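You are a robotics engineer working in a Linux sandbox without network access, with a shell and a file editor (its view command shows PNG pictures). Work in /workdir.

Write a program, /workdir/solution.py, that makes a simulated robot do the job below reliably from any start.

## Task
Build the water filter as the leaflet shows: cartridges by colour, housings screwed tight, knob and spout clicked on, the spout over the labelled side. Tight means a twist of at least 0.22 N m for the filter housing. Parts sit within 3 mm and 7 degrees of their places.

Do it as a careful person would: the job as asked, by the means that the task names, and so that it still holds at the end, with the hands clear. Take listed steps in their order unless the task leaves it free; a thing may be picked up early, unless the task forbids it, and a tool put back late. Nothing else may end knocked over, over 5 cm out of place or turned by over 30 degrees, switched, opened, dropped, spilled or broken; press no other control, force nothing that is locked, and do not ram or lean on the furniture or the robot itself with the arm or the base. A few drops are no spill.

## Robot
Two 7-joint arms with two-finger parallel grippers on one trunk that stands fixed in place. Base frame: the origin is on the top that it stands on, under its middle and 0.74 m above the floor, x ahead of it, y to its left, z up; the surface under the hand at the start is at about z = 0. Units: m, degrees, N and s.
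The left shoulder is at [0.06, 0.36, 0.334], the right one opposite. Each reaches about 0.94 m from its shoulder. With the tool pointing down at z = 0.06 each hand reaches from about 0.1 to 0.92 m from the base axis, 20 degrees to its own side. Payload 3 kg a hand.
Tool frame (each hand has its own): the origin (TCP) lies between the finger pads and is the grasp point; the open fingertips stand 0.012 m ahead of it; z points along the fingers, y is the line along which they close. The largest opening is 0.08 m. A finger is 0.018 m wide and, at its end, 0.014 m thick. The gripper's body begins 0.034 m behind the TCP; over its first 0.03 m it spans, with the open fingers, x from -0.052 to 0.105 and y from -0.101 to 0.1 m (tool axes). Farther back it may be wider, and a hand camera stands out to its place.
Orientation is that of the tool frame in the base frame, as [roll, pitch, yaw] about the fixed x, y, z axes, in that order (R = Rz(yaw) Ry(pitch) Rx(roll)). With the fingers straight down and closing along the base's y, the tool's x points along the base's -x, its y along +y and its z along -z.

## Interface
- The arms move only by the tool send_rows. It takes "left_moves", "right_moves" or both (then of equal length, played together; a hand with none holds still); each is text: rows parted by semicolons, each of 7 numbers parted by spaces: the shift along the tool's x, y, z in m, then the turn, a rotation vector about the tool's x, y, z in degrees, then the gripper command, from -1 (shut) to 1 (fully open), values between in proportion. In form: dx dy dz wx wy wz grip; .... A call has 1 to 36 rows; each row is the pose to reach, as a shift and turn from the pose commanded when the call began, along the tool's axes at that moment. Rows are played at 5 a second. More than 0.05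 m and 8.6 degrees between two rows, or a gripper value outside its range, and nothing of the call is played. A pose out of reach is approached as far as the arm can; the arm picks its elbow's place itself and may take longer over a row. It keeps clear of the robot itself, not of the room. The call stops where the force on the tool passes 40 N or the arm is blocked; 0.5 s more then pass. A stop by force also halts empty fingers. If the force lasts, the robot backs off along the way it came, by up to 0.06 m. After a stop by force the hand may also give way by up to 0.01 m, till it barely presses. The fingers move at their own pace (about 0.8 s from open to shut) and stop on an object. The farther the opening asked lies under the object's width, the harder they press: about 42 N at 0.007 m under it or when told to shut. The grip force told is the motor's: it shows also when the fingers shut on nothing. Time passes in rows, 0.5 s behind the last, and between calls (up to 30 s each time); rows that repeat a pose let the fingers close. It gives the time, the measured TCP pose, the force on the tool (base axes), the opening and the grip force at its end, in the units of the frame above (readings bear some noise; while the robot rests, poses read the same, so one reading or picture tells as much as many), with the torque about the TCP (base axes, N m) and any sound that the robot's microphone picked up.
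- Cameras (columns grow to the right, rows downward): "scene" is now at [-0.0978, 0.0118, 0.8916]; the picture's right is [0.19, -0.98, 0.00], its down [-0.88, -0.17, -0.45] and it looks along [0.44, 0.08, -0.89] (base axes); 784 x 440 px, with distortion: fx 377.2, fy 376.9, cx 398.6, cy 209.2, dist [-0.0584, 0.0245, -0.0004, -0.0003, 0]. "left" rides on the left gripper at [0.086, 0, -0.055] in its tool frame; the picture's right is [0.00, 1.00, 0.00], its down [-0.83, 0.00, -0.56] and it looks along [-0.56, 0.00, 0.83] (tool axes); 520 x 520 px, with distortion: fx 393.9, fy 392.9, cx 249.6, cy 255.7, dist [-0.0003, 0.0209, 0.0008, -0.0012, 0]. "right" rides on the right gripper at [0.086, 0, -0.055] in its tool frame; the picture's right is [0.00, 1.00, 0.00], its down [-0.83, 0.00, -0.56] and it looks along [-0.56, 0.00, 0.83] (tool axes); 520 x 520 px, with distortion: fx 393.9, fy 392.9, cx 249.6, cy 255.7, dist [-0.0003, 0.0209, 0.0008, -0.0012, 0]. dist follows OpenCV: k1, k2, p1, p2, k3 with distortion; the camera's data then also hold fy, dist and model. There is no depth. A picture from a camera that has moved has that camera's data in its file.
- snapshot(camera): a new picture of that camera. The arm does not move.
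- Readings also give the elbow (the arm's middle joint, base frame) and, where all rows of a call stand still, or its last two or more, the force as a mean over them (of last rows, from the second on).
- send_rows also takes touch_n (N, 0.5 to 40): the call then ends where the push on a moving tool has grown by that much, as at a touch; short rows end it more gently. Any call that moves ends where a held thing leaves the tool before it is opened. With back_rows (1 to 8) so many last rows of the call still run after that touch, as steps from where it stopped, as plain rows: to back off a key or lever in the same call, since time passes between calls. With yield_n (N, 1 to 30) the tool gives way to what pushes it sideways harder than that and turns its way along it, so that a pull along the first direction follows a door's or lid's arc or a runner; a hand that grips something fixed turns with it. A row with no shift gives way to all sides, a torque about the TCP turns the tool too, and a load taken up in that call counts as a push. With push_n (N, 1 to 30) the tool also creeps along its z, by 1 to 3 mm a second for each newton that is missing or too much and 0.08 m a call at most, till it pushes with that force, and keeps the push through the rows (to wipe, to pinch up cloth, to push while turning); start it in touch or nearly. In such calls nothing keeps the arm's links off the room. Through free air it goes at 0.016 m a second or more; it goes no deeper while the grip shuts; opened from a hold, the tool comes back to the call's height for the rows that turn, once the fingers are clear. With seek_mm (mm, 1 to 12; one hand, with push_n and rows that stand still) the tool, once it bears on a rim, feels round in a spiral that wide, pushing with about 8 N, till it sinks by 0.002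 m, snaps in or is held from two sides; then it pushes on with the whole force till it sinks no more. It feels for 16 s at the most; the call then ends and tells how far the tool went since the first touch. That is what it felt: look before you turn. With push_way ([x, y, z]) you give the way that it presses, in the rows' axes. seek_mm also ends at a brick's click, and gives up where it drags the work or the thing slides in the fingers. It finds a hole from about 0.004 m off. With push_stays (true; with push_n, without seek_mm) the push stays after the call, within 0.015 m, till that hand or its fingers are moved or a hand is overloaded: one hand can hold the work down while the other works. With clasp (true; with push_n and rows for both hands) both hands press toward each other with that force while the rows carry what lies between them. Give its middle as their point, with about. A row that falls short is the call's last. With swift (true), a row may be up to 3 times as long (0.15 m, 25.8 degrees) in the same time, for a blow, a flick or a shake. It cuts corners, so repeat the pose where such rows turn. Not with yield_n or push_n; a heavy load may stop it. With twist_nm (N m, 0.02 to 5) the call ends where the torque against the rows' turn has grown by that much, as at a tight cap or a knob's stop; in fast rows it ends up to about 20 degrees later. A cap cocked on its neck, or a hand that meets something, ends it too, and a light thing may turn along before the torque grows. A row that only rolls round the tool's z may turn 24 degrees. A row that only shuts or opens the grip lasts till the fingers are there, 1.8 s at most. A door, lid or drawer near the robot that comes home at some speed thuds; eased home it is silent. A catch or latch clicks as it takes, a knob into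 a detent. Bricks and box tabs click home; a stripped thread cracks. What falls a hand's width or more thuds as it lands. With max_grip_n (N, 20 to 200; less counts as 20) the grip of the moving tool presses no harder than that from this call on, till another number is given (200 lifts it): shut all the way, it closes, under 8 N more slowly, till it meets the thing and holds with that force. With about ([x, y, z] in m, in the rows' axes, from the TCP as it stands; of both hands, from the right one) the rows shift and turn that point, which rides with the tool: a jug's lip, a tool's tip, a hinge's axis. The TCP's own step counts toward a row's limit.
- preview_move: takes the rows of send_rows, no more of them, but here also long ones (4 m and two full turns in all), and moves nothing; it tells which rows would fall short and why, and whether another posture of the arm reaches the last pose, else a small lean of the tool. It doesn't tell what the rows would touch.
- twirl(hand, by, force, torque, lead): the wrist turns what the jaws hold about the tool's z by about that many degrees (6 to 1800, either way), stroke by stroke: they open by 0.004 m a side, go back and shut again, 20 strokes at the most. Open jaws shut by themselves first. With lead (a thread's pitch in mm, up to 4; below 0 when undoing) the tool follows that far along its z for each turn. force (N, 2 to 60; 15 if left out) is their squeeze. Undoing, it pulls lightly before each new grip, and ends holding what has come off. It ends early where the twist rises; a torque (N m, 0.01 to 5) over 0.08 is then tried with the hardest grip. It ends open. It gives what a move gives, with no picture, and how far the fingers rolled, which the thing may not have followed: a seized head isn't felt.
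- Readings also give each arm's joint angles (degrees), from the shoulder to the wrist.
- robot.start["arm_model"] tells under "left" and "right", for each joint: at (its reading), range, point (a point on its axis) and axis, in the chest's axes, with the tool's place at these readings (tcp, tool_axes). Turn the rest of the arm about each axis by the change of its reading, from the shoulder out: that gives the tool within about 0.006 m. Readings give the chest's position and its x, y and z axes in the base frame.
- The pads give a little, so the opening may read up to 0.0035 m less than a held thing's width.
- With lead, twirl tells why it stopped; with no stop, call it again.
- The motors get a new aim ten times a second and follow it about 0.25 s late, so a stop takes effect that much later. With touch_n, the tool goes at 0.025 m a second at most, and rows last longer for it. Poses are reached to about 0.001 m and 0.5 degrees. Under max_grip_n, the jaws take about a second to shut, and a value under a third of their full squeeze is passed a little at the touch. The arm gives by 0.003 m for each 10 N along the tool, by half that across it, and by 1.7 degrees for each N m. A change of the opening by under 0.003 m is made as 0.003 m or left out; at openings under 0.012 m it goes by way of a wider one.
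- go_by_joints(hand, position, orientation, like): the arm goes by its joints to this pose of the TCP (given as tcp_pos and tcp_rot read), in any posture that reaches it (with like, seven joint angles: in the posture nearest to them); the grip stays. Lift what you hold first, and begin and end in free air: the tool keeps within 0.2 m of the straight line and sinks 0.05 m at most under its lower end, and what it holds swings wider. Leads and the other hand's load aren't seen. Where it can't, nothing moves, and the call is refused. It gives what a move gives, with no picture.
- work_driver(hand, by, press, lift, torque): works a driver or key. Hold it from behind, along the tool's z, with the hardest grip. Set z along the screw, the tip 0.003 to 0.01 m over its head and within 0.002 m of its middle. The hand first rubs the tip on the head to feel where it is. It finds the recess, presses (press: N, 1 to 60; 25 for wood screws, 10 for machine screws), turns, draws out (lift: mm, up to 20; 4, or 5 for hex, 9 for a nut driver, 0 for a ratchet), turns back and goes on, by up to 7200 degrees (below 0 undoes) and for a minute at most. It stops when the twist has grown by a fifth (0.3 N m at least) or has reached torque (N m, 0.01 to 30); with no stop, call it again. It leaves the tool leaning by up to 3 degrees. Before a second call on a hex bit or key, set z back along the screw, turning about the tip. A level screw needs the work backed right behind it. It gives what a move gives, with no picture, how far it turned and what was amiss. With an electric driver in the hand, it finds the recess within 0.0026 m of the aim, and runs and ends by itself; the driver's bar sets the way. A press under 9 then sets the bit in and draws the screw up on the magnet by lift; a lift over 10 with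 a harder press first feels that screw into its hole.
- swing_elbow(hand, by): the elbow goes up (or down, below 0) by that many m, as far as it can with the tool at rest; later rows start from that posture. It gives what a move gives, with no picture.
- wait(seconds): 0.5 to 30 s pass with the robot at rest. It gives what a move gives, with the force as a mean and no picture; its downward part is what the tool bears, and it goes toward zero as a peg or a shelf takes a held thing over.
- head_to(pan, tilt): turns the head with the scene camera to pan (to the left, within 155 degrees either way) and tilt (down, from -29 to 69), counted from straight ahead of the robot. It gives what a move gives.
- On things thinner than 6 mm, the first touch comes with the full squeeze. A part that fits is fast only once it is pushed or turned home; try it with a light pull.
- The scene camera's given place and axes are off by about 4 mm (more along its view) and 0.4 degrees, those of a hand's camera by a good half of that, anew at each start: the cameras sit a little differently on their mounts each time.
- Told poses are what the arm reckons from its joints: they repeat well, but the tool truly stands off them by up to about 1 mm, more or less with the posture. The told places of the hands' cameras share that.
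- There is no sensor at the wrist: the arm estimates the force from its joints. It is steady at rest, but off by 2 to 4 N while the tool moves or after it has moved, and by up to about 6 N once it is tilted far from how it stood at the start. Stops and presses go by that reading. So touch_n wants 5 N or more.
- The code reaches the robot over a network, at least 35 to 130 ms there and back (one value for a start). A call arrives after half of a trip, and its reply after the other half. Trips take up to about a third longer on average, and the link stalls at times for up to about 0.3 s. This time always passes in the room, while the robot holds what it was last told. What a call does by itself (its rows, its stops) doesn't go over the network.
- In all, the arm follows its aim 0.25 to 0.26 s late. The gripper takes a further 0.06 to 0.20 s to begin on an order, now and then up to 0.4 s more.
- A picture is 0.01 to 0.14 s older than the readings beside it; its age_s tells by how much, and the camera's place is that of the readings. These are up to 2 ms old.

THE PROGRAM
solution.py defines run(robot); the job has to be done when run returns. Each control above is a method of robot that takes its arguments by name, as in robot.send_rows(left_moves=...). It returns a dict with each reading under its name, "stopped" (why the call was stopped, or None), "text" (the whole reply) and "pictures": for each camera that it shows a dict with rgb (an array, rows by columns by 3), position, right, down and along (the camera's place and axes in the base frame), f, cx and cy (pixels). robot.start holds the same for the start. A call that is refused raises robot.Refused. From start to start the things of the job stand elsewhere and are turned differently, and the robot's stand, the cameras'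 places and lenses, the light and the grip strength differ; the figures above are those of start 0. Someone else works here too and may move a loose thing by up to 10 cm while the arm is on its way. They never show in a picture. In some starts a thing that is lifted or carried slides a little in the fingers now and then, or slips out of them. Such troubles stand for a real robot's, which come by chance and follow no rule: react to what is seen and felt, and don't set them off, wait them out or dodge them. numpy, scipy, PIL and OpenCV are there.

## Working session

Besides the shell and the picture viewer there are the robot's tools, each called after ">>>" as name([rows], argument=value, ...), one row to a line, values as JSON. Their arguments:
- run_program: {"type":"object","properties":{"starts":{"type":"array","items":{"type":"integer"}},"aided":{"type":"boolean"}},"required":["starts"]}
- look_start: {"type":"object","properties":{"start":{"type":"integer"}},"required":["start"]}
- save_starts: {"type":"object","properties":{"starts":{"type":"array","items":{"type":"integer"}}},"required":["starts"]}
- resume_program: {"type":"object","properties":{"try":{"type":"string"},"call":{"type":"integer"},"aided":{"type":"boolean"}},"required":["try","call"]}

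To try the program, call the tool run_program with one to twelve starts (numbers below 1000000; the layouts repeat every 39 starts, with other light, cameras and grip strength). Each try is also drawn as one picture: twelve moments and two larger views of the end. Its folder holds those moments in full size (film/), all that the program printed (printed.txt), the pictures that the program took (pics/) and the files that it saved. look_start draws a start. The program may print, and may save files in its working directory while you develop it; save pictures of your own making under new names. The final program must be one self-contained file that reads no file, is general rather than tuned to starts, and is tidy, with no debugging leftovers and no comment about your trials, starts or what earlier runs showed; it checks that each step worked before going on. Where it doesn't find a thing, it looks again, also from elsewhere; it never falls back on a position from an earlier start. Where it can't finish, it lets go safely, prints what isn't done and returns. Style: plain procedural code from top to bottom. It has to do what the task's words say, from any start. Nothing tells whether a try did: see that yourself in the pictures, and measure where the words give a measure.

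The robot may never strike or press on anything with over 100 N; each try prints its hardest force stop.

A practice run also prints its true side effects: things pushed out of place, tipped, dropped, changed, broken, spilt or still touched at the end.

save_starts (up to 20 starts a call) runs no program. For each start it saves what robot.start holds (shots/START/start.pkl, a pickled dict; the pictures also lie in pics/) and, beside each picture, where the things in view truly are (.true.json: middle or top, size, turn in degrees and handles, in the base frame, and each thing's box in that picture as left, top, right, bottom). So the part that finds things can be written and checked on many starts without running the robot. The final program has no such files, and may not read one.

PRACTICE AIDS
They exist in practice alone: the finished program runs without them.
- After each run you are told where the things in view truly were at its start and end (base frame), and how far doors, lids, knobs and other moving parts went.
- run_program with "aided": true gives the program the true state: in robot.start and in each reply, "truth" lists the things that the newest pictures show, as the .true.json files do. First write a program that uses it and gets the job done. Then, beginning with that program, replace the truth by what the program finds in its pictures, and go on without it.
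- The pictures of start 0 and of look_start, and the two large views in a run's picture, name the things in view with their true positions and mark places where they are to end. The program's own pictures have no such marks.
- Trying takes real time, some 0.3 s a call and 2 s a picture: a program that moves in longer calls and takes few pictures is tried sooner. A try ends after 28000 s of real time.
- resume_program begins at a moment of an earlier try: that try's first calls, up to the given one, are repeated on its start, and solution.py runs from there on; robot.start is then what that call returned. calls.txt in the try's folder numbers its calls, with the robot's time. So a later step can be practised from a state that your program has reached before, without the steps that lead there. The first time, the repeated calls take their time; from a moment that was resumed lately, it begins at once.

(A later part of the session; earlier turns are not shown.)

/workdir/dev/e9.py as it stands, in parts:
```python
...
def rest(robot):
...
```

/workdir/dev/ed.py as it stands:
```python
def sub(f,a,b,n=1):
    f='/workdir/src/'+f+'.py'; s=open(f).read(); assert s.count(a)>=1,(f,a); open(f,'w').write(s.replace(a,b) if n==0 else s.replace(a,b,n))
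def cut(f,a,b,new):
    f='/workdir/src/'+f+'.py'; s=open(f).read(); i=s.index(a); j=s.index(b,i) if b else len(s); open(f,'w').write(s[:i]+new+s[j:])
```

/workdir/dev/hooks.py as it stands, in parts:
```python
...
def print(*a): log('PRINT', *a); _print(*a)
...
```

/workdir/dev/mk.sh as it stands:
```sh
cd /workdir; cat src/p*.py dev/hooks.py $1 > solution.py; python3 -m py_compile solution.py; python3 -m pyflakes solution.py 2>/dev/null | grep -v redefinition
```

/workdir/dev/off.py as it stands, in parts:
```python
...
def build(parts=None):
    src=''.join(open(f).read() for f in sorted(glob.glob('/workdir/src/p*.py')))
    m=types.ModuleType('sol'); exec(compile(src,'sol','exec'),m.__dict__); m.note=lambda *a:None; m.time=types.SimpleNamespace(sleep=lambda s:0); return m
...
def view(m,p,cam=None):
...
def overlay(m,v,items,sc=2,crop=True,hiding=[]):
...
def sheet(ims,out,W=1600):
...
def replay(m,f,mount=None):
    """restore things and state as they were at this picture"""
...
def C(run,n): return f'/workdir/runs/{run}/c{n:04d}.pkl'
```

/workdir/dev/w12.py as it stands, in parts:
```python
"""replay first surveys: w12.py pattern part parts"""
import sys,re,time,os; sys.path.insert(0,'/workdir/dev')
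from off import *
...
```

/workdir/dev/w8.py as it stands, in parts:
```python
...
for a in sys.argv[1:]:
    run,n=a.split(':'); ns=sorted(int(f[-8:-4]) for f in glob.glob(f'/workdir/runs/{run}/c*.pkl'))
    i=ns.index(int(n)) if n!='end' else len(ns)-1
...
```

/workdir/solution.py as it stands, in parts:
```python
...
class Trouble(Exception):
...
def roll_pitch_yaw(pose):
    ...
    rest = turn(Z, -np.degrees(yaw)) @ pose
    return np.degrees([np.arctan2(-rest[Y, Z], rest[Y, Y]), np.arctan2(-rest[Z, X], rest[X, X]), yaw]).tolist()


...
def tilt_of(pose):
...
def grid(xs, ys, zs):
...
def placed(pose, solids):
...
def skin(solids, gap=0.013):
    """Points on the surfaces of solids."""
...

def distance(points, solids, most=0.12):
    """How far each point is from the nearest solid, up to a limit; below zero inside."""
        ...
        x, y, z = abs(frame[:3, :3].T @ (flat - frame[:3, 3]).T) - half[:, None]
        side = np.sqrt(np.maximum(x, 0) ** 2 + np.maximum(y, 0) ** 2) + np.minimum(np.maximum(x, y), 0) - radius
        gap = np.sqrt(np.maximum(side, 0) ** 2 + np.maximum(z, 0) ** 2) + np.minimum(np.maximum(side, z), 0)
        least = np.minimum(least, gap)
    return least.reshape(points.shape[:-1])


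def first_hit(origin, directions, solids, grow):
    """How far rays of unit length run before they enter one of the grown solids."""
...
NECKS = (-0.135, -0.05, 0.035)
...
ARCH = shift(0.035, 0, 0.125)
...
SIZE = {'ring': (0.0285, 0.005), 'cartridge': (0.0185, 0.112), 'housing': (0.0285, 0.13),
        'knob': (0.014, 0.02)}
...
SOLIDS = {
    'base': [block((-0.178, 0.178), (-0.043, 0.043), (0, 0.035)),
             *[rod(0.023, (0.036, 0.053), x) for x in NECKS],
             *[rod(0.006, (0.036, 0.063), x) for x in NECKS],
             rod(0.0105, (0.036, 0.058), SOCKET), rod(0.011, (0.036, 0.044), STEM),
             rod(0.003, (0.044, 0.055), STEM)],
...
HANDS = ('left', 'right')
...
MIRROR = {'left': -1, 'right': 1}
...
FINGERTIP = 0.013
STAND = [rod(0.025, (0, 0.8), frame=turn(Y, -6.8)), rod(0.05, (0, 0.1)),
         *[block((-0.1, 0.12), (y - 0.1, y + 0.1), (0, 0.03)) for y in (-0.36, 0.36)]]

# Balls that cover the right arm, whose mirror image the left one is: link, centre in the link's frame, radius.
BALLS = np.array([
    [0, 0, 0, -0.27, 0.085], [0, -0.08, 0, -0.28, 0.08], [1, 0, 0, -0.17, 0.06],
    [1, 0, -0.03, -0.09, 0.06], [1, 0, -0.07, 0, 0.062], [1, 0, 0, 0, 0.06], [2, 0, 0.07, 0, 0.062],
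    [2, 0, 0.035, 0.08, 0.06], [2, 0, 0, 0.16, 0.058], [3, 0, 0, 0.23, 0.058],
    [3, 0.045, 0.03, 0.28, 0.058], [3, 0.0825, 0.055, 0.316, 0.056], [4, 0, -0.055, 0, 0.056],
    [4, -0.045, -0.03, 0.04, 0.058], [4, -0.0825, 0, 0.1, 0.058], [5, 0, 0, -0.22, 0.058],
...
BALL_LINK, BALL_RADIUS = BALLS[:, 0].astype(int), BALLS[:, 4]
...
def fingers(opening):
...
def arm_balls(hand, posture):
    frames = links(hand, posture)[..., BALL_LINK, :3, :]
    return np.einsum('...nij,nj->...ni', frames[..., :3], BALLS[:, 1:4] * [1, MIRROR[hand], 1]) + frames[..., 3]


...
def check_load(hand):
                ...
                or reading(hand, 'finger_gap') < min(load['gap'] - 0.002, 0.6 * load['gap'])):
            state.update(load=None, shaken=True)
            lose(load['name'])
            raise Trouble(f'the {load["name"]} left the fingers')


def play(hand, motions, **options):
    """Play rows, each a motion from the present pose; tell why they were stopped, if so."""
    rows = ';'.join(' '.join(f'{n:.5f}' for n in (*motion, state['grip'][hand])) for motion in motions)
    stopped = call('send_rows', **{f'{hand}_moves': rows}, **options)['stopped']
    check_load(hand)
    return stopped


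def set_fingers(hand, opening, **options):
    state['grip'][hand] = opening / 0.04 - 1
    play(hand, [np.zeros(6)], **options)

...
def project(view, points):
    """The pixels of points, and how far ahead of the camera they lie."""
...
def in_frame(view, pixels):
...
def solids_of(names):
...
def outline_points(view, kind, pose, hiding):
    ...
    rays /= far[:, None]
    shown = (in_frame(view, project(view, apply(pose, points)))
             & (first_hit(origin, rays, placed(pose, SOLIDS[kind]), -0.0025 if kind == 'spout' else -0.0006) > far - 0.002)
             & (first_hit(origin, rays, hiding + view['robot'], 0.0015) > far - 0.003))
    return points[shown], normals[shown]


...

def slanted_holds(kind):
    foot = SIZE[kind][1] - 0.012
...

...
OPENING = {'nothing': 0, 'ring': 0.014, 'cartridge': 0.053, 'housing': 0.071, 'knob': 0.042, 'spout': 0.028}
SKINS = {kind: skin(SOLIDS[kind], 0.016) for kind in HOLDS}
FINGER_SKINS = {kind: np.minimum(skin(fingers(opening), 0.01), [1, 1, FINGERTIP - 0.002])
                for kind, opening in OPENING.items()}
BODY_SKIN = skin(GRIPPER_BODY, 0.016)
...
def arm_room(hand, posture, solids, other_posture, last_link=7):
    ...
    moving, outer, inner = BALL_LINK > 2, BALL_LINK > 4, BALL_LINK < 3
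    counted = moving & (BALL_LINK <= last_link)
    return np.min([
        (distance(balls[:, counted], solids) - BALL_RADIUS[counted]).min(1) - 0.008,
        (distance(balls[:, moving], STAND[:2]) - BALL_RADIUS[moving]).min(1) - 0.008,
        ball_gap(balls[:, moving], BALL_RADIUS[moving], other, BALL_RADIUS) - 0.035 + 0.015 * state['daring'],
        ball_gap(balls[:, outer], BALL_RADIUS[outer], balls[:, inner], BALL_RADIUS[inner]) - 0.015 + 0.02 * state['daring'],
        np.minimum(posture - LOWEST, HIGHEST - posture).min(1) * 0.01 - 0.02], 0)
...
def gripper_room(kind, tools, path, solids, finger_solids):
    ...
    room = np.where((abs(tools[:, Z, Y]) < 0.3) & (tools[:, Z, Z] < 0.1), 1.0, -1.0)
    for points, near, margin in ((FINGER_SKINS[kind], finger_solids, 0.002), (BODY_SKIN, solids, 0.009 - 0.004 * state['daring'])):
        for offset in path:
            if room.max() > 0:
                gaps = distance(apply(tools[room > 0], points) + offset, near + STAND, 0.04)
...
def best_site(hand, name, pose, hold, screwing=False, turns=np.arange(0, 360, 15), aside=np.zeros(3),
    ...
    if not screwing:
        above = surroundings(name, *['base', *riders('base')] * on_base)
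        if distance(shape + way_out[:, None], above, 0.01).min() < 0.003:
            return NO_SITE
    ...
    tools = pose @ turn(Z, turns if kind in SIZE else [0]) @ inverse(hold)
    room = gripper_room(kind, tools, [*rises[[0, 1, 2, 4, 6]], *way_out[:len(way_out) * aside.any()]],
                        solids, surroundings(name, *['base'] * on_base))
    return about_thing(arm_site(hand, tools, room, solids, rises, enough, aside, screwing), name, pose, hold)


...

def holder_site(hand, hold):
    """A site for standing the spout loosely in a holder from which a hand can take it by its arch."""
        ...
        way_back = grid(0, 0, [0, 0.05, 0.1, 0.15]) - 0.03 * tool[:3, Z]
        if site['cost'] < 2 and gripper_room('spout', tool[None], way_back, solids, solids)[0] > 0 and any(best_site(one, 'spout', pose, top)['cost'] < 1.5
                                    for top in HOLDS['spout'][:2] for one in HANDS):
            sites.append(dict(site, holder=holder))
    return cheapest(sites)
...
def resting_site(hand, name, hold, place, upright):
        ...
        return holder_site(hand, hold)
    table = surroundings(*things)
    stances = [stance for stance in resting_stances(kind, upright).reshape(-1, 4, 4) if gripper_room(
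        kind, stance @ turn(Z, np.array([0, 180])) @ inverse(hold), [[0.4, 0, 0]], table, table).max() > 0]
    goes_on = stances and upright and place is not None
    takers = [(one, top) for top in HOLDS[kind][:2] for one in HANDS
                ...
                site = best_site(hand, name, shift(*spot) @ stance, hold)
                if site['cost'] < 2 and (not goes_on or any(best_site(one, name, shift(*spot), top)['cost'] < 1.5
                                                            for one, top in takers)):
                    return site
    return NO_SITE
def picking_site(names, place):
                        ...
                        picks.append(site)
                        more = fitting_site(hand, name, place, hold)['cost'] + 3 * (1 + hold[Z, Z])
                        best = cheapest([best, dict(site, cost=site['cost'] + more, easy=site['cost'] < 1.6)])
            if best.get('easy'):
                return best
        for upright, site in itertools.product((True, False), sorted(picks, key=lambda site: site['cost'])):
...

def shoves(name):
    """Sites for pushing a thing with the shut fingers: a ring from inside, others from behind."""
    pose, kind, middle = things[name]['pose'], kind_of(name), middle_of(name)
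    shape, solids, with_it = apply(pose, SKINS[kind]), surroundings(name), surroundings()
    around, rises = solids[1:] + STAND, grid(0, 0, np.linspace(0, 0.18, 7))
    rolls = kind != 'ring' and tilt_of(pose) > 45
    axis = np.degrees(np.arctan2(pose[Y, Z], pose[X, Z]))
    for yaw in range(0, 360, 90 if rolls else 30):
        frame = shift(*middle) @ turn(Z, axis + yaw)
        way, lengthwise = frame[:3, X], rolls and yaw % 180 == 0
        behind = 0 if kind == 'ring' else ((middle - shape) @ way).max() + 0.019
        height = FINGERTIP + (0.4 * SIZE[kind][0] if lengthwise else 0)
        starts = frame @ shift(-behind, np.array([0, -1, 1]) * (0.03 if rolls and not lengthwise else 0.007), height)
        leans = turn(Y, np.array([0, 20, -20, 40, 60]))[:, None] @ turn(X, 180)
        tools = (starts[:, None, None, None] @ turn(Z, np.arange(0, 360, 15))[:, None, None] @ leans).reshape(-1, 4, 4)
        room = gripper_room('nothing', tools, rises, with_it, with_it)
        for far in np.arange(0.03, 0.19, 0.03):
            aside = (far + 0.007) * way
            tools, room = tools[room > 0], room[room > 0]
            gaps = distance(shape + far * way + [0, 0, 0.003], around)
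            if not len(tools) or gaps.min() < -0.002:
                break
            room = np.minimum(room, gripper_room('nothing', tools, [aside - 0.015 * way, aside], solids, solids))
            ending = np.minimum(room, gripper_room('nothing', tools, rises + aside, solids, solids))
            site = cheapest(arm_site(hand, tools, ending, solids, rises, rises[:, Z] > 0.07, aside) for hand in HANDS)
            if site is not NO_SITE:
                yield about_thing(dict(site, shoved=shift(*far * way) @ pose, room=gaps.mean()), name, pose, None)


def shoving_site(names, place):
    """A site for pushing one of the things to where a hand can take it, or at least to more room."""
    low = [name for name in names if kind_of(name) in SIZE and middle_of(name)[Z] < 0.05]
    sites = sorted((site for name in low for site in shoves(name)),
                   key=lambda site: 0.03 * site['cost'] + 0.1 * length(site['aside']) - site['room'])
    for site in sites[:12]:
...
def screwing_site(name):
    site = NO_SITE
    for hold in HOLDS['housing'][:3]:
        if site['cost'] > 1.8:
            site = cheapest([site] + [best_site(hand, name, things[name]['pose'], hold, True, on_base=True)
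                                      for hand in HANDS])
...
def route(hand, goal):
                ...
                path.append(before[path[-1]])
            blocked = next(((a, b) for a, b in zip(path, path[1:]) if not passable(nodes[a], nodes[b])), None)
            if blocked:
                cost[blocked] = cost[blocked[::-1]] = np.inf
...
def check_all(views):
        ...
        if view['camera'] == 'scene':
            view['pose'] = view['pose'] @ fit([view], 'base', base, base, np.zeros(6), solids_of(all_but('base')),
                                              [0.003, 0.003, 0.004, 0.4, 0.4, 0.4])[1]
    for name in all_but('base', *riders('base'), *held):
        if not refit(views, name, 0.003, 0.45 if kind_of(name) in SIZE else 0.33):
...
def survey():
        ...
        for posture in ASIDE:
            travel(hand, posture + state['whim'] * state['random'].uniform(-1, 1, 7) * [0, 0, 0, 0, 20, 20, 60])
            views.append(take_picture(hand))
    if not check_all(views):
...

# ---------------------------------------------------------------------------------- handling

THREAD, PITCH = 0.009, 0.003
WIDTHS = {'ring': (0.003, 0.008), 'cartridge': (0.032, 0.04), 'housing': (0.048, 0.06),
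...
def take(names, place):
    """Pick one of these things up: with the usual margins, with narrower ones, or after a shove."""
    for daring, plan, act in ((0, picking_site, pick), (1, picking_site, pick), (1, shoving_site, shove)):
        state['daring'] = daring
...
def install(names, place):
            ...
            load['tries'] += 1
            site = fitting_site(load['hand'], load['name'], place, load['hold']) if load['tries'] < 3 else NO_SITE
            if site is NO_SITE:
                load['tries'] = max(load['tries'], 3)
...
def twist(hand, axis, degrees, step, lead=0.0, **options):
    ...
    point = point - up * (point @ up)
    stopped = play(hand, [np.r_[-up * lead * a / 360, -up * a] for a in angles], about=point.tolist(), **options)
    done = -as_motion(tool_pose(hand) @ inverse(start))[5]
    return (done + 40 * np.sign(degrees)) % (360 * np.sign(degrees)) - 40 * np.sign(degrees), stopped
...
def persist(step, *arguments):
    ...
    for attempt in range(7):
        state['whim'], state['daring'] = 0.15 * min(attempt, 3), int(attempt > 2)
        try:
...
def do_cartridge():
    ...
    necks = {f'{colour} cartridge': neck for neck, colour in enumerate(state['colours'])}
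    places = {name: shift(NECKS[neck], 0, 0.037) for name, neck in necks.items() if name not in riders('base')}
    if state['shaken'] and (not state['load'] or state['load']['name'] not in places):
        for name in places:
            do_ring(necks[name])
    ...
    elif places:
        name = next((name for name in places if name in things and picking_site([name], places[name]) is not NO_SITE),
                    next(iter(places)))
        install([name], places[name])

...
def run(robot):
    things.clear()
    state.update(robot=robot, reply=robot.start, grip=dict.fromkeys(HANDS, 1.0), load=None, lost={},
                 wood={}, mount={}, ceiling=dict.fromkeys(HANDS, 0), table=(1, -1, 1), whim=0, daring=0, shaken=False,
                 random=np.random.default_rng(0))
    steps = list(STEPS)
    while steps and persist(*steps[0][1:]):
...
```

```bash
cd /workdir; cat > /tmp/c.py <<'E'
import sys,re,time,os; sys.path.insert(0,'/workdir/dev')
from off import *
m=build(); run='029_start92'
ns=sorted(int(f[-8:-4]) for f in glob.glob(f'/workdir/runs/{run}/c*.pkl')); i=ns.index(208)
V=[replay(m,C(run,n)) for n in ns[i-6:i+1]]; m.check_all(V); m.find_all(V)
P=m.things['spout']['pose']; print(P, m.things.keys())
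sheet([overlay(m,v,[('spout',P)],sc=3) for v in V[1:]  if len(m.outline_points(v,'spout',P,[])[0])>30],'/tmp/b.png',1600)
place=m.shift(m.SOCKET,0,.042)@m.turn(2,-90); m.state['daring']=1
for k,hold in enumerate(m.HOLDS['spout']):
    tool=P@m.inverse(hold)
    if tool[2,2]>0.1: continue
    sol=m.surroundings('spout'); 
    f=m.distance(m.apply(tool,m.FINGER_SKINS['spout']),sol).min(); b=m.distance(m.apply(tool,m.BODY_SKIN),sol).min()
    print(k,tool[:3,3],'finger %.4f body %.4f'%(f,b),[round(m.best_site(h,'spout',P,hold)['cost'],2) for h in m.HANDS])
E
python3 /tmp/c.py
```

```text
[[-0.9998  0.0009 -0.0216  0.5377]
 [ 0.0216  0.0401 -0.999   0.0262]
 [ 0.     -0.9992 -0.0401  0.0104]
 [ 0.      0.      0.      1.    ]] dict_keys(['base', 'leaflet', 'housing 1', 'housing 2', 'blue cartridge', 'black cartridge', 'beige cartridge', 'board', 'ring 1', 'ring 2', 'ring 3', 'knob', 'housing 3', 'spout'])
0 [ 0.5317 -0.1116  0.0049] finger -0.0361 body -0.0987 [inf, inf]
1 [ 0.5317 -0.1116  0.0049] finger -0.0361 body -0.0987 [inf, inf]
2 [ 0.5359 -0.059   0.0135] finger -0.0032 body -0.0479 [inf, inf]
4 [ 0.5363 -0.039   0.0143] finger -0.0037 body -0.0477 [inf, inf]
6 [ 0.5353 -0.084   0.0125] finger -0.0035 body -0.0485 [inf, inf]
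8 [ 0.535  -0.099   0.0119] finger -0.0043 body -0.0485 [inf, inf]
10 [ 0.53   -0.1163  0.0112] finger -0.0010 body 0.0012 [inf, inf]
12 [ 0.5169 -0.1289  0.0107] finger 0.0015 body -0.0057 [inf, inf]
14 [ 0.4993 -0.1332  0.0105] finger 0.0013 body -0.0128 [inf, inf]
16 [ 0.4819 -0.1281  0.0107] finger 0.0015 body 0.0162 [inf, inf]
18 [ 0.4693 -0.115   0.0112] finger 0.0023 body -0.0115 [inf, inf]
20 [ 0.465  -0.0974  0.0119] finger 0.0035 body 0.0006 [inf, inf]
22 [ 0.5359 -0.059   0.0135] finger -0.0032 body -0.0479 [inf, inf]
24 [ 0.5363 -0.039   0.0143] finger -0.0037 body -0.0477 [inf, inf]
26 [ 0.5353 -0.084   0.0125] finger -0.0035 body -0.0485 [inf, inf]
28 [ 0.535  -0.099   0.0119] finger -0.0043 body -0.0485 [inf, inf]
30 [ 0.53   -0.1163  0.0112] finger -0.0010 body -0.0100 [inf, inf]
32 [ 0.5169 -0.1289  0.0107] finger 0.0015 body -0.0333 [inf, inf]
34 [ 0.4993 -0.1332  0.0105] finger 0.0013 body -0.0128 [inf, inf]
36 [ 0.4819 -0.1281  0.0107] finger 0.0015 body 0.0143 [inf, inf]
38 [ 0.4693 -0.115   0.0112] finger 0.0023 body -0.0115 [inf, inf]
40 [ 0.465  -0.0974  0.0119] finger 0.0035 body 0.0006 [inf, inf]
```

View /tmp/b.png

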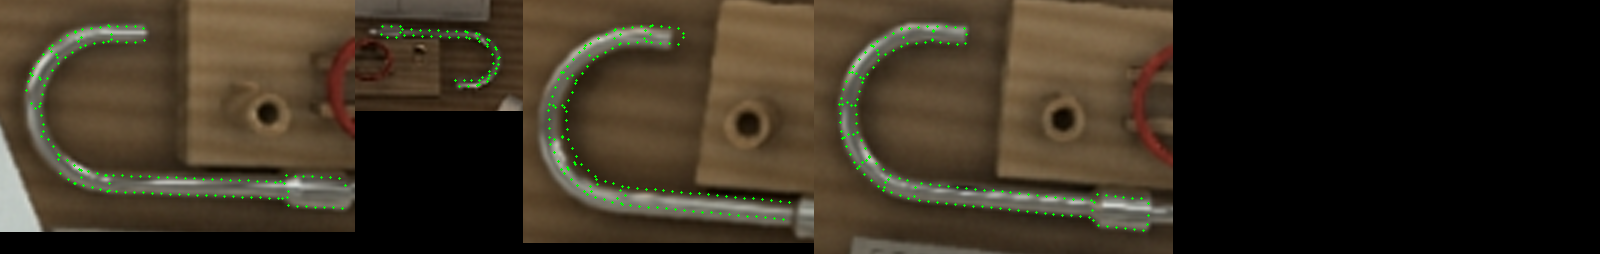

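```bash
cd /workdir; python3 - <<'E'
import sys; sys.path.insert(0,'dev')
from ed import *
sub('p6',"""FINGER_SKINS = {kind: np.minimum(skin(fingers(opening), 0.01), [1, 1, FINGERTIP - 0.002])
                for kind, opening in OPENING.items()}""","""FINGER_SKINS = {kind: skin(fingers(opening), 0.01).clip(None, [1, 1, 0.009 if kind == 'spout' else 0.011])
                for kind, opening in OPENING.items()}""")
E
cat > dev/final.py <<'E'
"""build the final solution.py: the sources without the note calls"""
import glob,re,ast
s=''.join(open(f).read() for f in sorted(glob.glob('/workdir/src/p*.py')))
s=''.join(l for l in s.splitlines(True) if not re.match(r'\s*note\(',l))
ast.parse(s); assert 'note(' not in s
s=re.sub(r'\n+(# -{20,} )',r'\n\n\n\1',s)
open('/workdir/solution.py','w').write(s); print(len(s.splitlines()),'lines')
E
python3 dev/final.py; python3 -m pyflakes solution.py; awk 'length>110{print FILENAME":"FNR": "length}' src/p*.py | tr '\n' ' '; python3 /tmp/c.py | grep -v "inf, inf"; python3 -c "import pycodestyle" ; python3 -c "import black"
```

```text
1929 lines
src/p1.py:68: 111 src/p1.py:132: 112 src/p2.py:19: 111 src/p2.py:63: 112 src/p4.py:108: 123 src/p6.py:13: 112 src/p6.py:17: 112 src/p6.py:80: 124 src/p6.py:94: 131 src/p6.py:173: 113 src/p6.py:199: 155 src/p6.py:241: 113 src/p6.py:283: 117 src/p6.py:285: 119 src/p6.py:293: 113 src/p6.py:295: 118 src/p6.py:297: 114 src/p7.py:53: 114 src/p7.py:88: 112 src/p8.py:259: 114 src/p8.py:346: 113 src/p8.py:440: 111 src/p8.py:448: 118 src/p8.py:475: 131 [[-0.9998  0.0009 -0.0216  0.5377]
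 [ 0.0216  0.0401 -0.999   0.0262]
 [ 0.     -0.9992 -0.0401  0.0104]
 [ 0.      0.      0.      1.    ]] dict_keys(['base', 'leaflet', 'housing 1', 'housing 2', 'blue cartridge', 'black cartridge', 'beige cartridge', 'board', 'ring 1', 'ring 2', 'ring 3', 'knob', 'housing 3', 'spout'])
16 [ 0.4819 -0.1281  0.0107] finger 0.0035 body 0.0162 [np.float64(0.96), np.float64(1.01)]
36 [ 0.4819 -0.1281  0.0107] finger 0.0035 body 0.0143 [np.float64(0.98), np.float64(1.03)]
python3.13: No module named pyflakes
Traceback (most recent call last):
  File "<string>", line 1, in <module>
    import pycodestyle
ModuleNotFoundError: No module named 'pycodestyle'
Traceback (most recent call last):
  File "<string>", line 1, in <module>
    import black
ModuleNotFoundError: No module named 'black'
```

```bash
cd /workdir; python3 - <<'E'
import sys; sys.path.insert(0,'dev')
from ed import *
sub('p1',"    return np.degrees([np.arctan2(-rest[Y, Z], rest[Y, Y]), np.arctan2(-rest[Z, X], rest[X, X]), yaw]).tolist()",
"    roll, pitch = np.arctan2(-rest[Y, Z], rest[Y, Y]), np.arctan2(-rest[Z, X], rest[X, X])\n    return np.degrees([roll, pitch, yaw]).tolist()")
sub('p1',"""        side = np.sqrt(np.maximum(x, 0) ** 2 + np.maximum(y, 0) ** 2) + np.minimum(np.maximum(x, y), 0) - radius
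        gap = np.sqrt(np.maximum(side, 0) ** 2 + np.maximum(z, 0) ** 2) + np.minimum(np.maximum(side, z), 0)
        least = np.minimum(least, gap)
""","""        least = np.minimum(least, corner_distance(corner_distance(x, y) - radius, z))
""")
sub('p1',"def distance(points, solids, most=0.12):",'''def corner_distance(a, b):
    """The signed distance from a square corner, given those from its two sides."""
    return np.sqrt(np.maximum(a, 0) ** 2 + np.maximum(b, 0) ** 2) + np.minimum(np.maximum(a, b), 0)


def distance(points, solids, most=0.12):''')
sub('p2',"# Balls that cover the right arm, whose mirror image the left one is: link, centre in the link's frame, radius.",
"# Balls that cover the right arm: link, centre in the link's frame, radius. The left arm mirrors it.")
sub('p2',"""    return np.einsum('...nij,nj->...ni', frames[..., :3], BALLS[:, 1:4] * [1, MIRROR[hand], 1]) + frames[..., 3]""",
"""    centres = BALLS[:, 1:4] * [1, MIRROR[hand], 1]
    return np.einsum('...nij,nj->...ni', frames[..., :3], centres) + frames[..., 3]""")
sub('p4',"""    shown = (in_frame(view, project(view, apply(pose, points)))
             & (first_hit(origin, rays, placed(pose, SOLIDS[kind]), -0.0025 if kind == 'spout' else -0.0006) > far - 0.002)
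""","""    shrink = 0.0025 if kind == 'spout' else 0.0006
    shown = (in_frame(view, project(view, apply(pose, points)))
             & (first_hit(origin, rays, placed(pose, SOLIDS[kind]), -shrink) > far - 0.002)
""")
cut('p6',"def slanted_holds(kind):","SKINS = {kind: skin(SOLIDS",'''def long_holds(kind, depth):
    """The holds of a cartridge or a housing: from the top first, then ever more from the side."""
    foot = SIZE[kind][1] - 0.012
    ways = [(0, depth), (25, 0.012), (-25, 0.012), (45, 0.012), (-45, 0.01), (-60, 0.012), (75, 0.012),
            (90, 0.012), (90, 0.03), (90, 0.05), (-90, 0.06), (90, 0.085), (-90, 0.1), (-105, foot),
            (120, foot), (135, foot)]
    return [grasp(kind, *way) for way in ways]


ALONG_SPOUT = [*shift(z=np.array([0.085, 0.065, 0.11])),
               *ARCH @ turn(Y, np.arange(0, 181, 30)) @ shift(-0.035)]
HOLDS = {
    'ring': [shift(0, side * 0.026, FINGERTIP) @ turn(X, 180) for side in (1, -1)],
    'cartridge': long_holds('cartridge', 0.015),
    'housing': long_holds('housing', 0.011),
    'knob': [grasp('knob', *way) for way in (
        (0, 0.003), (20, 0.003), (-20, 0.003), (35, 0.003), (-45, 0.007), (70, 0.008), (90, 0.01),
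        (160, 0.016), (180, 0.017), (55, 0.005), (200, 0.017))],
    'spout': [*[turn(Z, yaw) @ turn(Y, 180) @ shift(-0.003, 0, -0.138) for yaw in (0, 180)],
              *[turn(Z, yaw) @ shift(z=0.0065) @ turn(Y, 90) @ turn(Z, side) @ inverse(frame)
                for yaw in (0, 180) for frame in ALONG_SPOUT for side in (90, -90)]],
}
OPENING = {'nothing': 0, 'ring': 0.014, 'cartridge': 0.053, 'housing': 0.071, 'knob': 0.042, 'spout': 0.028}
''')
sub('p6',"""    counted = moving & (BALL_LINK <= last_link)
""","""    counted = moving & (BALL_LINK <= last_link)
    to_other, to_itself = (0.02, -0.005) if state['daring'] else (0.035, 0.015)
""")
sub('p6',"other, BALL_RADIUS) - 0.035 + 0.015 * state['daring'],","other, BALL_RADIUS) - to_other,")
sub('p6',"BALL_RADIUS[inner]) - 0.015 + 0.02 * state['daring'],","BALL_RADIUS[inner]) - to_itself,")
sub('p6',"""    for points, near, margin in ((FINGER_SKINS[kind], finger_solids, 0.002), (BODY_SKIN, solids, 0.009 - 0.004 * state['daring'])):
""","""    for points, near, margin in ((FINGER_SKINS[kind], finger_solids, 0.002),
                                 (BODY_SKIN, solids, 0.005 if state['daring'] else 0.009)):
""")
sub('p6',"""    room = gripper_room(kind, tools, [*rises[[0, 1, 2, 4, 6]], *way_out[:len(way_out) * aside.any()]],
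                        solids, surroundings(name, *['base'] * on_base))
    return about_thing(arm_site(hand, tools, room, solids, rises, enough, aside, screwing), name, pose, hold)
""","""    path = [*rises[[0, 1, 2, 4, 6]], *(way_out if aside.any() else [])]
    room = gripper_room(kind, tools, path, solids, surroundings(name, 'base') if on_base else solids)
    site = arm_site(hand, tools, room, solids, rises, enough, aside, screwing)
    return about_thing(site, name, pose, hold)
""")
sub('p6',"        above = surroundings(name, *['base', *riders('base')] * on_base)\n","        above = surroundings(name, 'base', *riders('base')) if on_base else solids\n")
sub('p6',"""def holder_site(hand, hold):""",'''def can_take(name, pose, takers):
    """Whether one of these pairs of a hand and a hold can take the thing with ease at this pose."""
    return any(best_site(hand, name, pose, hold)['cost'] < 1.5 for hand, hold in takers)


def holder_site(hand, hold):''')
sub('p6',"""        if site['cost'] < 2 and gripper_room('spout', tool[None], way_back, solids, solids)[0] > 0 and any(best_site(one, 'spout', pose, top)['cost'] < 1.5
                                    for top in HOLDS['spout'][:2] for one in HANDS):
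""","""        if (site['cost'] < 2 and gripper_room('spout', tool[None], way_back, solids, solids)[0] > 0
                and can_take('spout', pose, itertools.product(HANDS, HOLDS['spout'][:2]))):
""")
sub('p6',"""                if site['cost'] < 2 and (not goes_on or any(best_site(one, name, shift(*spot), top)['cost'] < 1.5
                                                            for one, top in takers)):
""","""                if site['cost'] < 2 and (not goes_on or can_take(name, shift(*spot), takers)):
""")
sub('p6',"""    table = surroundings(*things)
    stances = [stance for stance in resting_stances(kind, upright).reshape(-1, 4, 4) if gripper_room(
        kind, stance @ turn(Z, np.array([0, 180])) @ inverse(hold), [[0.4, 0, 0]], table, table).max() > 0]
""","""    table, grips = surroundings(*things), turn(Z, np.array([0, 180])) @ inverse(hold)
    stances = [stance for stance in resting_stances(kind, upright).reshape(-1, 4, 4)
               if gripper_room(kind, stance @ grips, [[0.4, 0, 0]], table, table).max() > 0]
""")
sub('p6',"""                        more = fitting_site(hand, name, place, hold)['cost'] + 3 * (1 + hold[Z, Z])
                        best = cheapest([best, dict(site, cost=site['cost'] + more, easy=site['cost'] < 1.6)])
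""","""                        more = fitting_site(hand, name, place, hold)['cost'] + 3 * (1 + hold[Z, Z])
                        whole = dict(site, cost=site['cost'] + more, easy=site['cost'] < 1.6)
                        best = cheapest([best, whole])
""")
cut('p6',"def shoves(name):","def shoving_site(",'''def shoves(name):
    """Sites for pushing a thing with the shut fingers: a ring from inside, others from behind."""
    pose, kind, middle = things[name]['pose'], kind_of(name), middle_of(name)
    shape, solids, with_it = apply(pose, SKINS[kind]), surroundings(name), surroundings()
    around, rises = solids[1:] + STAND, grid(0, 0, np.linspace(0, 0.18, 7))
    leans = turn(Y, np.array([0, 20, -20, 40, 60]))[:, None] @ turn(X, 180)
    attitudes = turn(Z, np.arange(0, 360, 15))[:, None, None] @ leans
    rolls = kind != 'ring' and tilt_of(pose) > 45
    axis = np.degrees(np.arctan2(pose[Y, Z], pose[X, Z]))
    for yaw in range(0, 360, 90 if rolls else 30):
        frame = shift(*middle) @ turn(Z, axis + yaw)
        way, lengthwise = frame[:3, X], rolls and yaw % 180 == 0
        behind = 0 if kind == 'ring' else ((middle - shape) @ way).max() + 0.019
        beside = np.array([0, -1, 1]) * (0.03 if rolls and not lengthwise else 0.007)
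        starts = frame @ shift(-behind, beside, FINGERTIP + (0.4 * SIZE[kind][0] if lengthwise else 0))
        tools = (starts[:, None, None, None] @ attitudes).reshape(-1, 4, 4)
        room = gripper_room('nothing', tools, rises, with_it, with_it)
        for far in np.arange(0.03, 0.19, 0.03):
            aside = (far + 0.007) * way
            tools, room = tools[room > 0], room[room > 0]
            gaps = distance(shape + far * way + [0, 0, 0.003], around)
            if not len(tools) or gaps.min() < -0.002:
                break
            stretch = [aside - 0.015 * way, aside]
            room = np.minimum(room, gripper_room('nothing', tools, stretch, solids, solids))
            ending = np.minimum(room, gripper_room('nothing', tools, rises + aside, solids, solids))
            site = cheapest(arm_site(hand, tools, ending, solids, rises, rises[:, Z] > 0.07, aside)
                            for hand in HANDS)
            if site is not NO_SITE:
                site.update(shoved=shift(*far * way) @ pose, room=gaps.mean())
                yield about_thing(site, name, pose, None)


''')
sub('p6',"""            blocked = next(((a, b) for a, b in zip(path, path[1:]) if not passable(nodes[a], nodes[b])), None)
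""","""            legs = zip(path, path[1:])
            blocked = next(((a, b) for a, b in legs if not passable(nodes[a], nodes[b])), None)
""")
sub('p7',"""            view['pose'] = view['pose'] @ fit([view], 'base', base, base, np.zeros(6), solids_of(all_but('base')),
                                              [0.003, 0.003, 0.004, 0.4, 0.4, 0.4])[1]
""","""            _, mount, _ = fit([view], 'base', base, base, np.zeros(6), solids_of(all_but('base')),
                              [0.003, 0.003, 0.004, 0.4, 0.4, 0.4])
            view['pose'] = view['pose'] @ mount
""")
sub('p7',"""            travel(hand, posture + state['whim'] * state['random'].uniform(-1, 1, 7) * [0, 0, 0, 0, 20, 20, 60])
""","""            change = state['random'].uniform(-1, 1, 7) * [0, 0, 0, 0, 20, 20, 60]
            travel(hand, posture + state['whim'] * change)
""")
sub('p8',"""            site = fitting_site(load['hand'], load['name'], place, load['hold']) if load['tries'] < 3 else NO_SITE
""","""            site = NO_SITE
            if load['tries'] < 3:
                site = fitting_site(load['hand'], load['name'], place, load['hold'])
""")
sub('p8',"""    stopped = play(hand, [np.r_[-up * lead * a / 360, -up * a] for a in angles], about=point.tolist(), **options)
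""","""    motions = [np.r_[-up * lead * angle / 360, -up * angle] for angle in angles]
    stopped = play(hand, motions, about=point.tolist(), **options)
""")
sub('p8',"""    places = {name: shift(NECKS[neck], 0, 0.037) for name, neck in necks.items() if name not in riders('base')}
""","""    places = {name: shift(NECKS[neck], 0, 0.037) for name, neck in necks.items()
              if name not in riders('base')}
""")
sub('p8',"""        name = next((name for name in places if name in things and picking_site([name], places[name]) is not NO_SITE),
                    next(iter(places)))
""","""        within_reach = (name for name in places
                        if name in things and picking_site([name], places[name]) is not NO_SITE)
        name = next(within_reach, list(places)[0])
""")
cut('p8',"    state.update(robot=robot,","    steps = list(STEPS)","""    state.update(
        robot=robot,
        reply=robot.start,                      # the latest readings
        grip=dict.fromkeys(HANDS, 1.0),         # each hand's gripper command
        ceiling=dict.fromkeys(HANDS, 0),        # the height from which each hand came down
        load=None,                              # what is held, by which hand and how
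        lost={},                                # the last places of parts that fell or were moved
        wood={},                                # the table's colour in each camera
        mount={},                               # the correction of each hand camera's place
        table=(1, -1, 1),                       # the table's far, right and left edges
        begun=False,                            # whether the first look round is over
        shaken=False,                           # whether something fell since the rings were checked
        whim=0,                                 # how far a repeated attempt strays from the best plan
        daring=False,                           # whether to plan with narrower margins
        random=np.random.default_rng(0))
""")
sub('p8',"0.15 * min(attempt, 3), int(attempt > 2)","0.15 * min(attempt, 3), attempt > 2")
sub('p8',"((0, picking_site, pick), (1, picking_site, pick), (1, shoving_site, shove))","((False, picking_site, pick), (True, picking_site, pick),\n                              (True, shoving_site, shove))")
sub('p8',"\n\n# ---------------------------------------------------------------------------------- handling","\n# ---------------------------------------------------------------------------------- handling")
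E
awk 'length>110{print FILENAME":"FNR": "$0}' src/p*.py; cat > dev/lint.py <<'E'
import ast,builtins,re,sys
s=open('/workdir/solution.py').read(); t=ast.parse(s)
top=[n.name for n in t.body if isinstance(n,(ast.FunctionDef,ast.ClassDef))]+[x.id for n in t.body if isinstance(n,ast.Assign) for g in n.targets for x in ast.walk(g) if isinstance(x,ast.Name) and isinstance(x.ctx,ast.Store)]
loads=[x.id for x in ast.walk(t) if isinstance(x,ast.Name) and isinstance(x.ctx,ast.Load)]
print('unused',[n for n in top if n not in loads],'dups',{n for n in top if top.count(n)>1})
imp={a.asname or a.name for n in t.body if isinstance(n,(ast.Import,ast.ImportFrom)) for a in n.names}
for f in t.body:
    if isinstance(f,ast.FunctionDef):
        st={x.id for x in ast.walk(f) if isinstance(x,ast.Name) and isinstance(x.ctx,ast.Store)}|{a.arg for a in ast.walk(f) if isinstance(a,ast.arg)}|{x.name for x in ast.walk(f) if isinstance(x,(ast.FunctionDef,ast.ExceptHandler)) and x is not f}
        ld={x.id for x in ast.walk(f) if isinstance(x,ast.Name) and isinstance(x.ctx,ast.Load)}
        und=ld-st-set(top)-imp-set(dir(builtins)); un=st-ld-{'_',None}; sh=st&set(top)
        if und or un or sh: print(f.name,'undefined',und or '','unused',un or '','shadows',sh or '')
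E
python3 dev/final.py; python3 dev/lint.py
```

```text
src/p6.py:178:     way_out = np.vstack([rises[1:] + aside, *[part * aside + [0, 0, 0.006] for part in (0.5, 1) if aside.any()]])
1971 lines
unused [] dups set()
first_hit undefined  unused  shadows {'reach'}
postures undefined  unused  shadows {'reach'}
follow undefined  unused  shadows {'twist'}
outline_points undefined  unused  shadows {'run'}
lifted_clear undefined  unused  shadows {'rise'}
```

```bash
cd /workdir; python3 - <<'E'
import sys,re; sys.path.insert(0,'dev')
from ed import *
def rename(f,fn,a,b):
    p=f'/workdir/src/{f}.py'; s=open(p).read(); i=s.index(f'def {fn}('); j=s.find('\n\n\n',i); j=len(s) if j<0 else j
    body=s[i:j]; k=body.index('"""',body.index('"""')+3) if '"""' in body else 0
    open(p,'w').write(s[:i]+body[:k]+re.sub(rf'\b{a}\b',b,body[k:])+s[j:])
rename('p1','first_hit','reach','extent'); rename('p2','postures','reach','span'); rename('p2','follow','twist','spin'); rename('p4','outline_points','run','marks'); rename('p5','lifted_clear','rise','lift')
sub('p6',"""    way_out = np.vstack([rises[1:] + aside, *[part * aside + [0, 0, 0.006] for part in (0.5, 1) if aside.any()]])
""","""    drawn = [part * aside + [0, 0, 0.006] for part in (0.5, 1) if aside.any()]
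    way_out = np.vstack([rises[1:] + aside, *drawn])
""")
E
python3 dev/final.py; python3 dev/lint.py; awk 'length>110' solution.py; export OMP_NUM_THREADS=1; (python3 dev/t15.py 0 $(seq 0 2 38) | tail -4 | cut -c1-200) & python3 dev/t15.py 0 $(seq 1 2 38) | tail -4 | cut -c1-200; wait; sh dev/mk.sh
```

```text
1972 lines
unused ['run'] dups set()
31: l(0.3) l(0.3) l(0.3) | r(0.3) l25(0.2) r(0.2) | r90>r(0.3)*l285 r-45>r(0.2)*r300 r-60>r(0.2)*r270 | r(0.3) r(0.4) legs 41 44 t 9
33: l(0.4) l(0.3) l(0.3) | l25(0.2) l(0.3) r(0.3) | r90>r(0.3)*r300 r-60>l(0.3)*l315 l90>r(0.3)*r285 | l(0.2) l(0.3) legs 39 39 t 9
35: l(0.3) l(0.3) r(0.3) | r(0.2) r(0.2) r(0.2) | r90>r(0.3)*r285 l90>l(0.4)*r285 r90>r(0.2)*r300 | r(0.4) r(0.4) legs 43 43 t 10
37: r(0.3) r(0.3) r(0.3) | r(0.2) l(0.3) r(0.2) | l25(0.3)*r285 l-60>l(0.3)*l300 r90>r(0.3)*r300 | l(0.3) l(0.3) legs 42 47 t 8
32: l(0.4) l(0.3) l(0.3) | l(0.2) l(0.2) r(0.2) | r-60>r(0.3)*r300 r90>r(0.3)*r285 r135_r-60>r(0.2)*r285 | l(0.3) l(0.3) legs 36 37 t 9
34: l(0.4) l(0.3) l(0.3) | r(0.2) l(0.2) r(0.2) | r90>r(0.3)*r285 r-60>r(0.3)*r285 r-60>r(0.3)*r300 | l(0.3) l(0.3) legs 37 37 t 8
36: l(0.4) l(0.4) l(0.4) | r25(0.3) l(0.5) r(0.5) | l(0.5)*l315 r-60>r(0.3)*r315 r-60>r(0.4)*l315 | r(0.3) r(0.4) legs 45 49 t 10
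38: l(0.4) l(0.3) l(0.3) | l(0.2) r(0.2) l(0.2) | r(0.3)*r285 r-45>r(0.3)*l285 r90A>r(0.5)*l285 | l(0.3) l(0.3) legs 40 40 t 10
```

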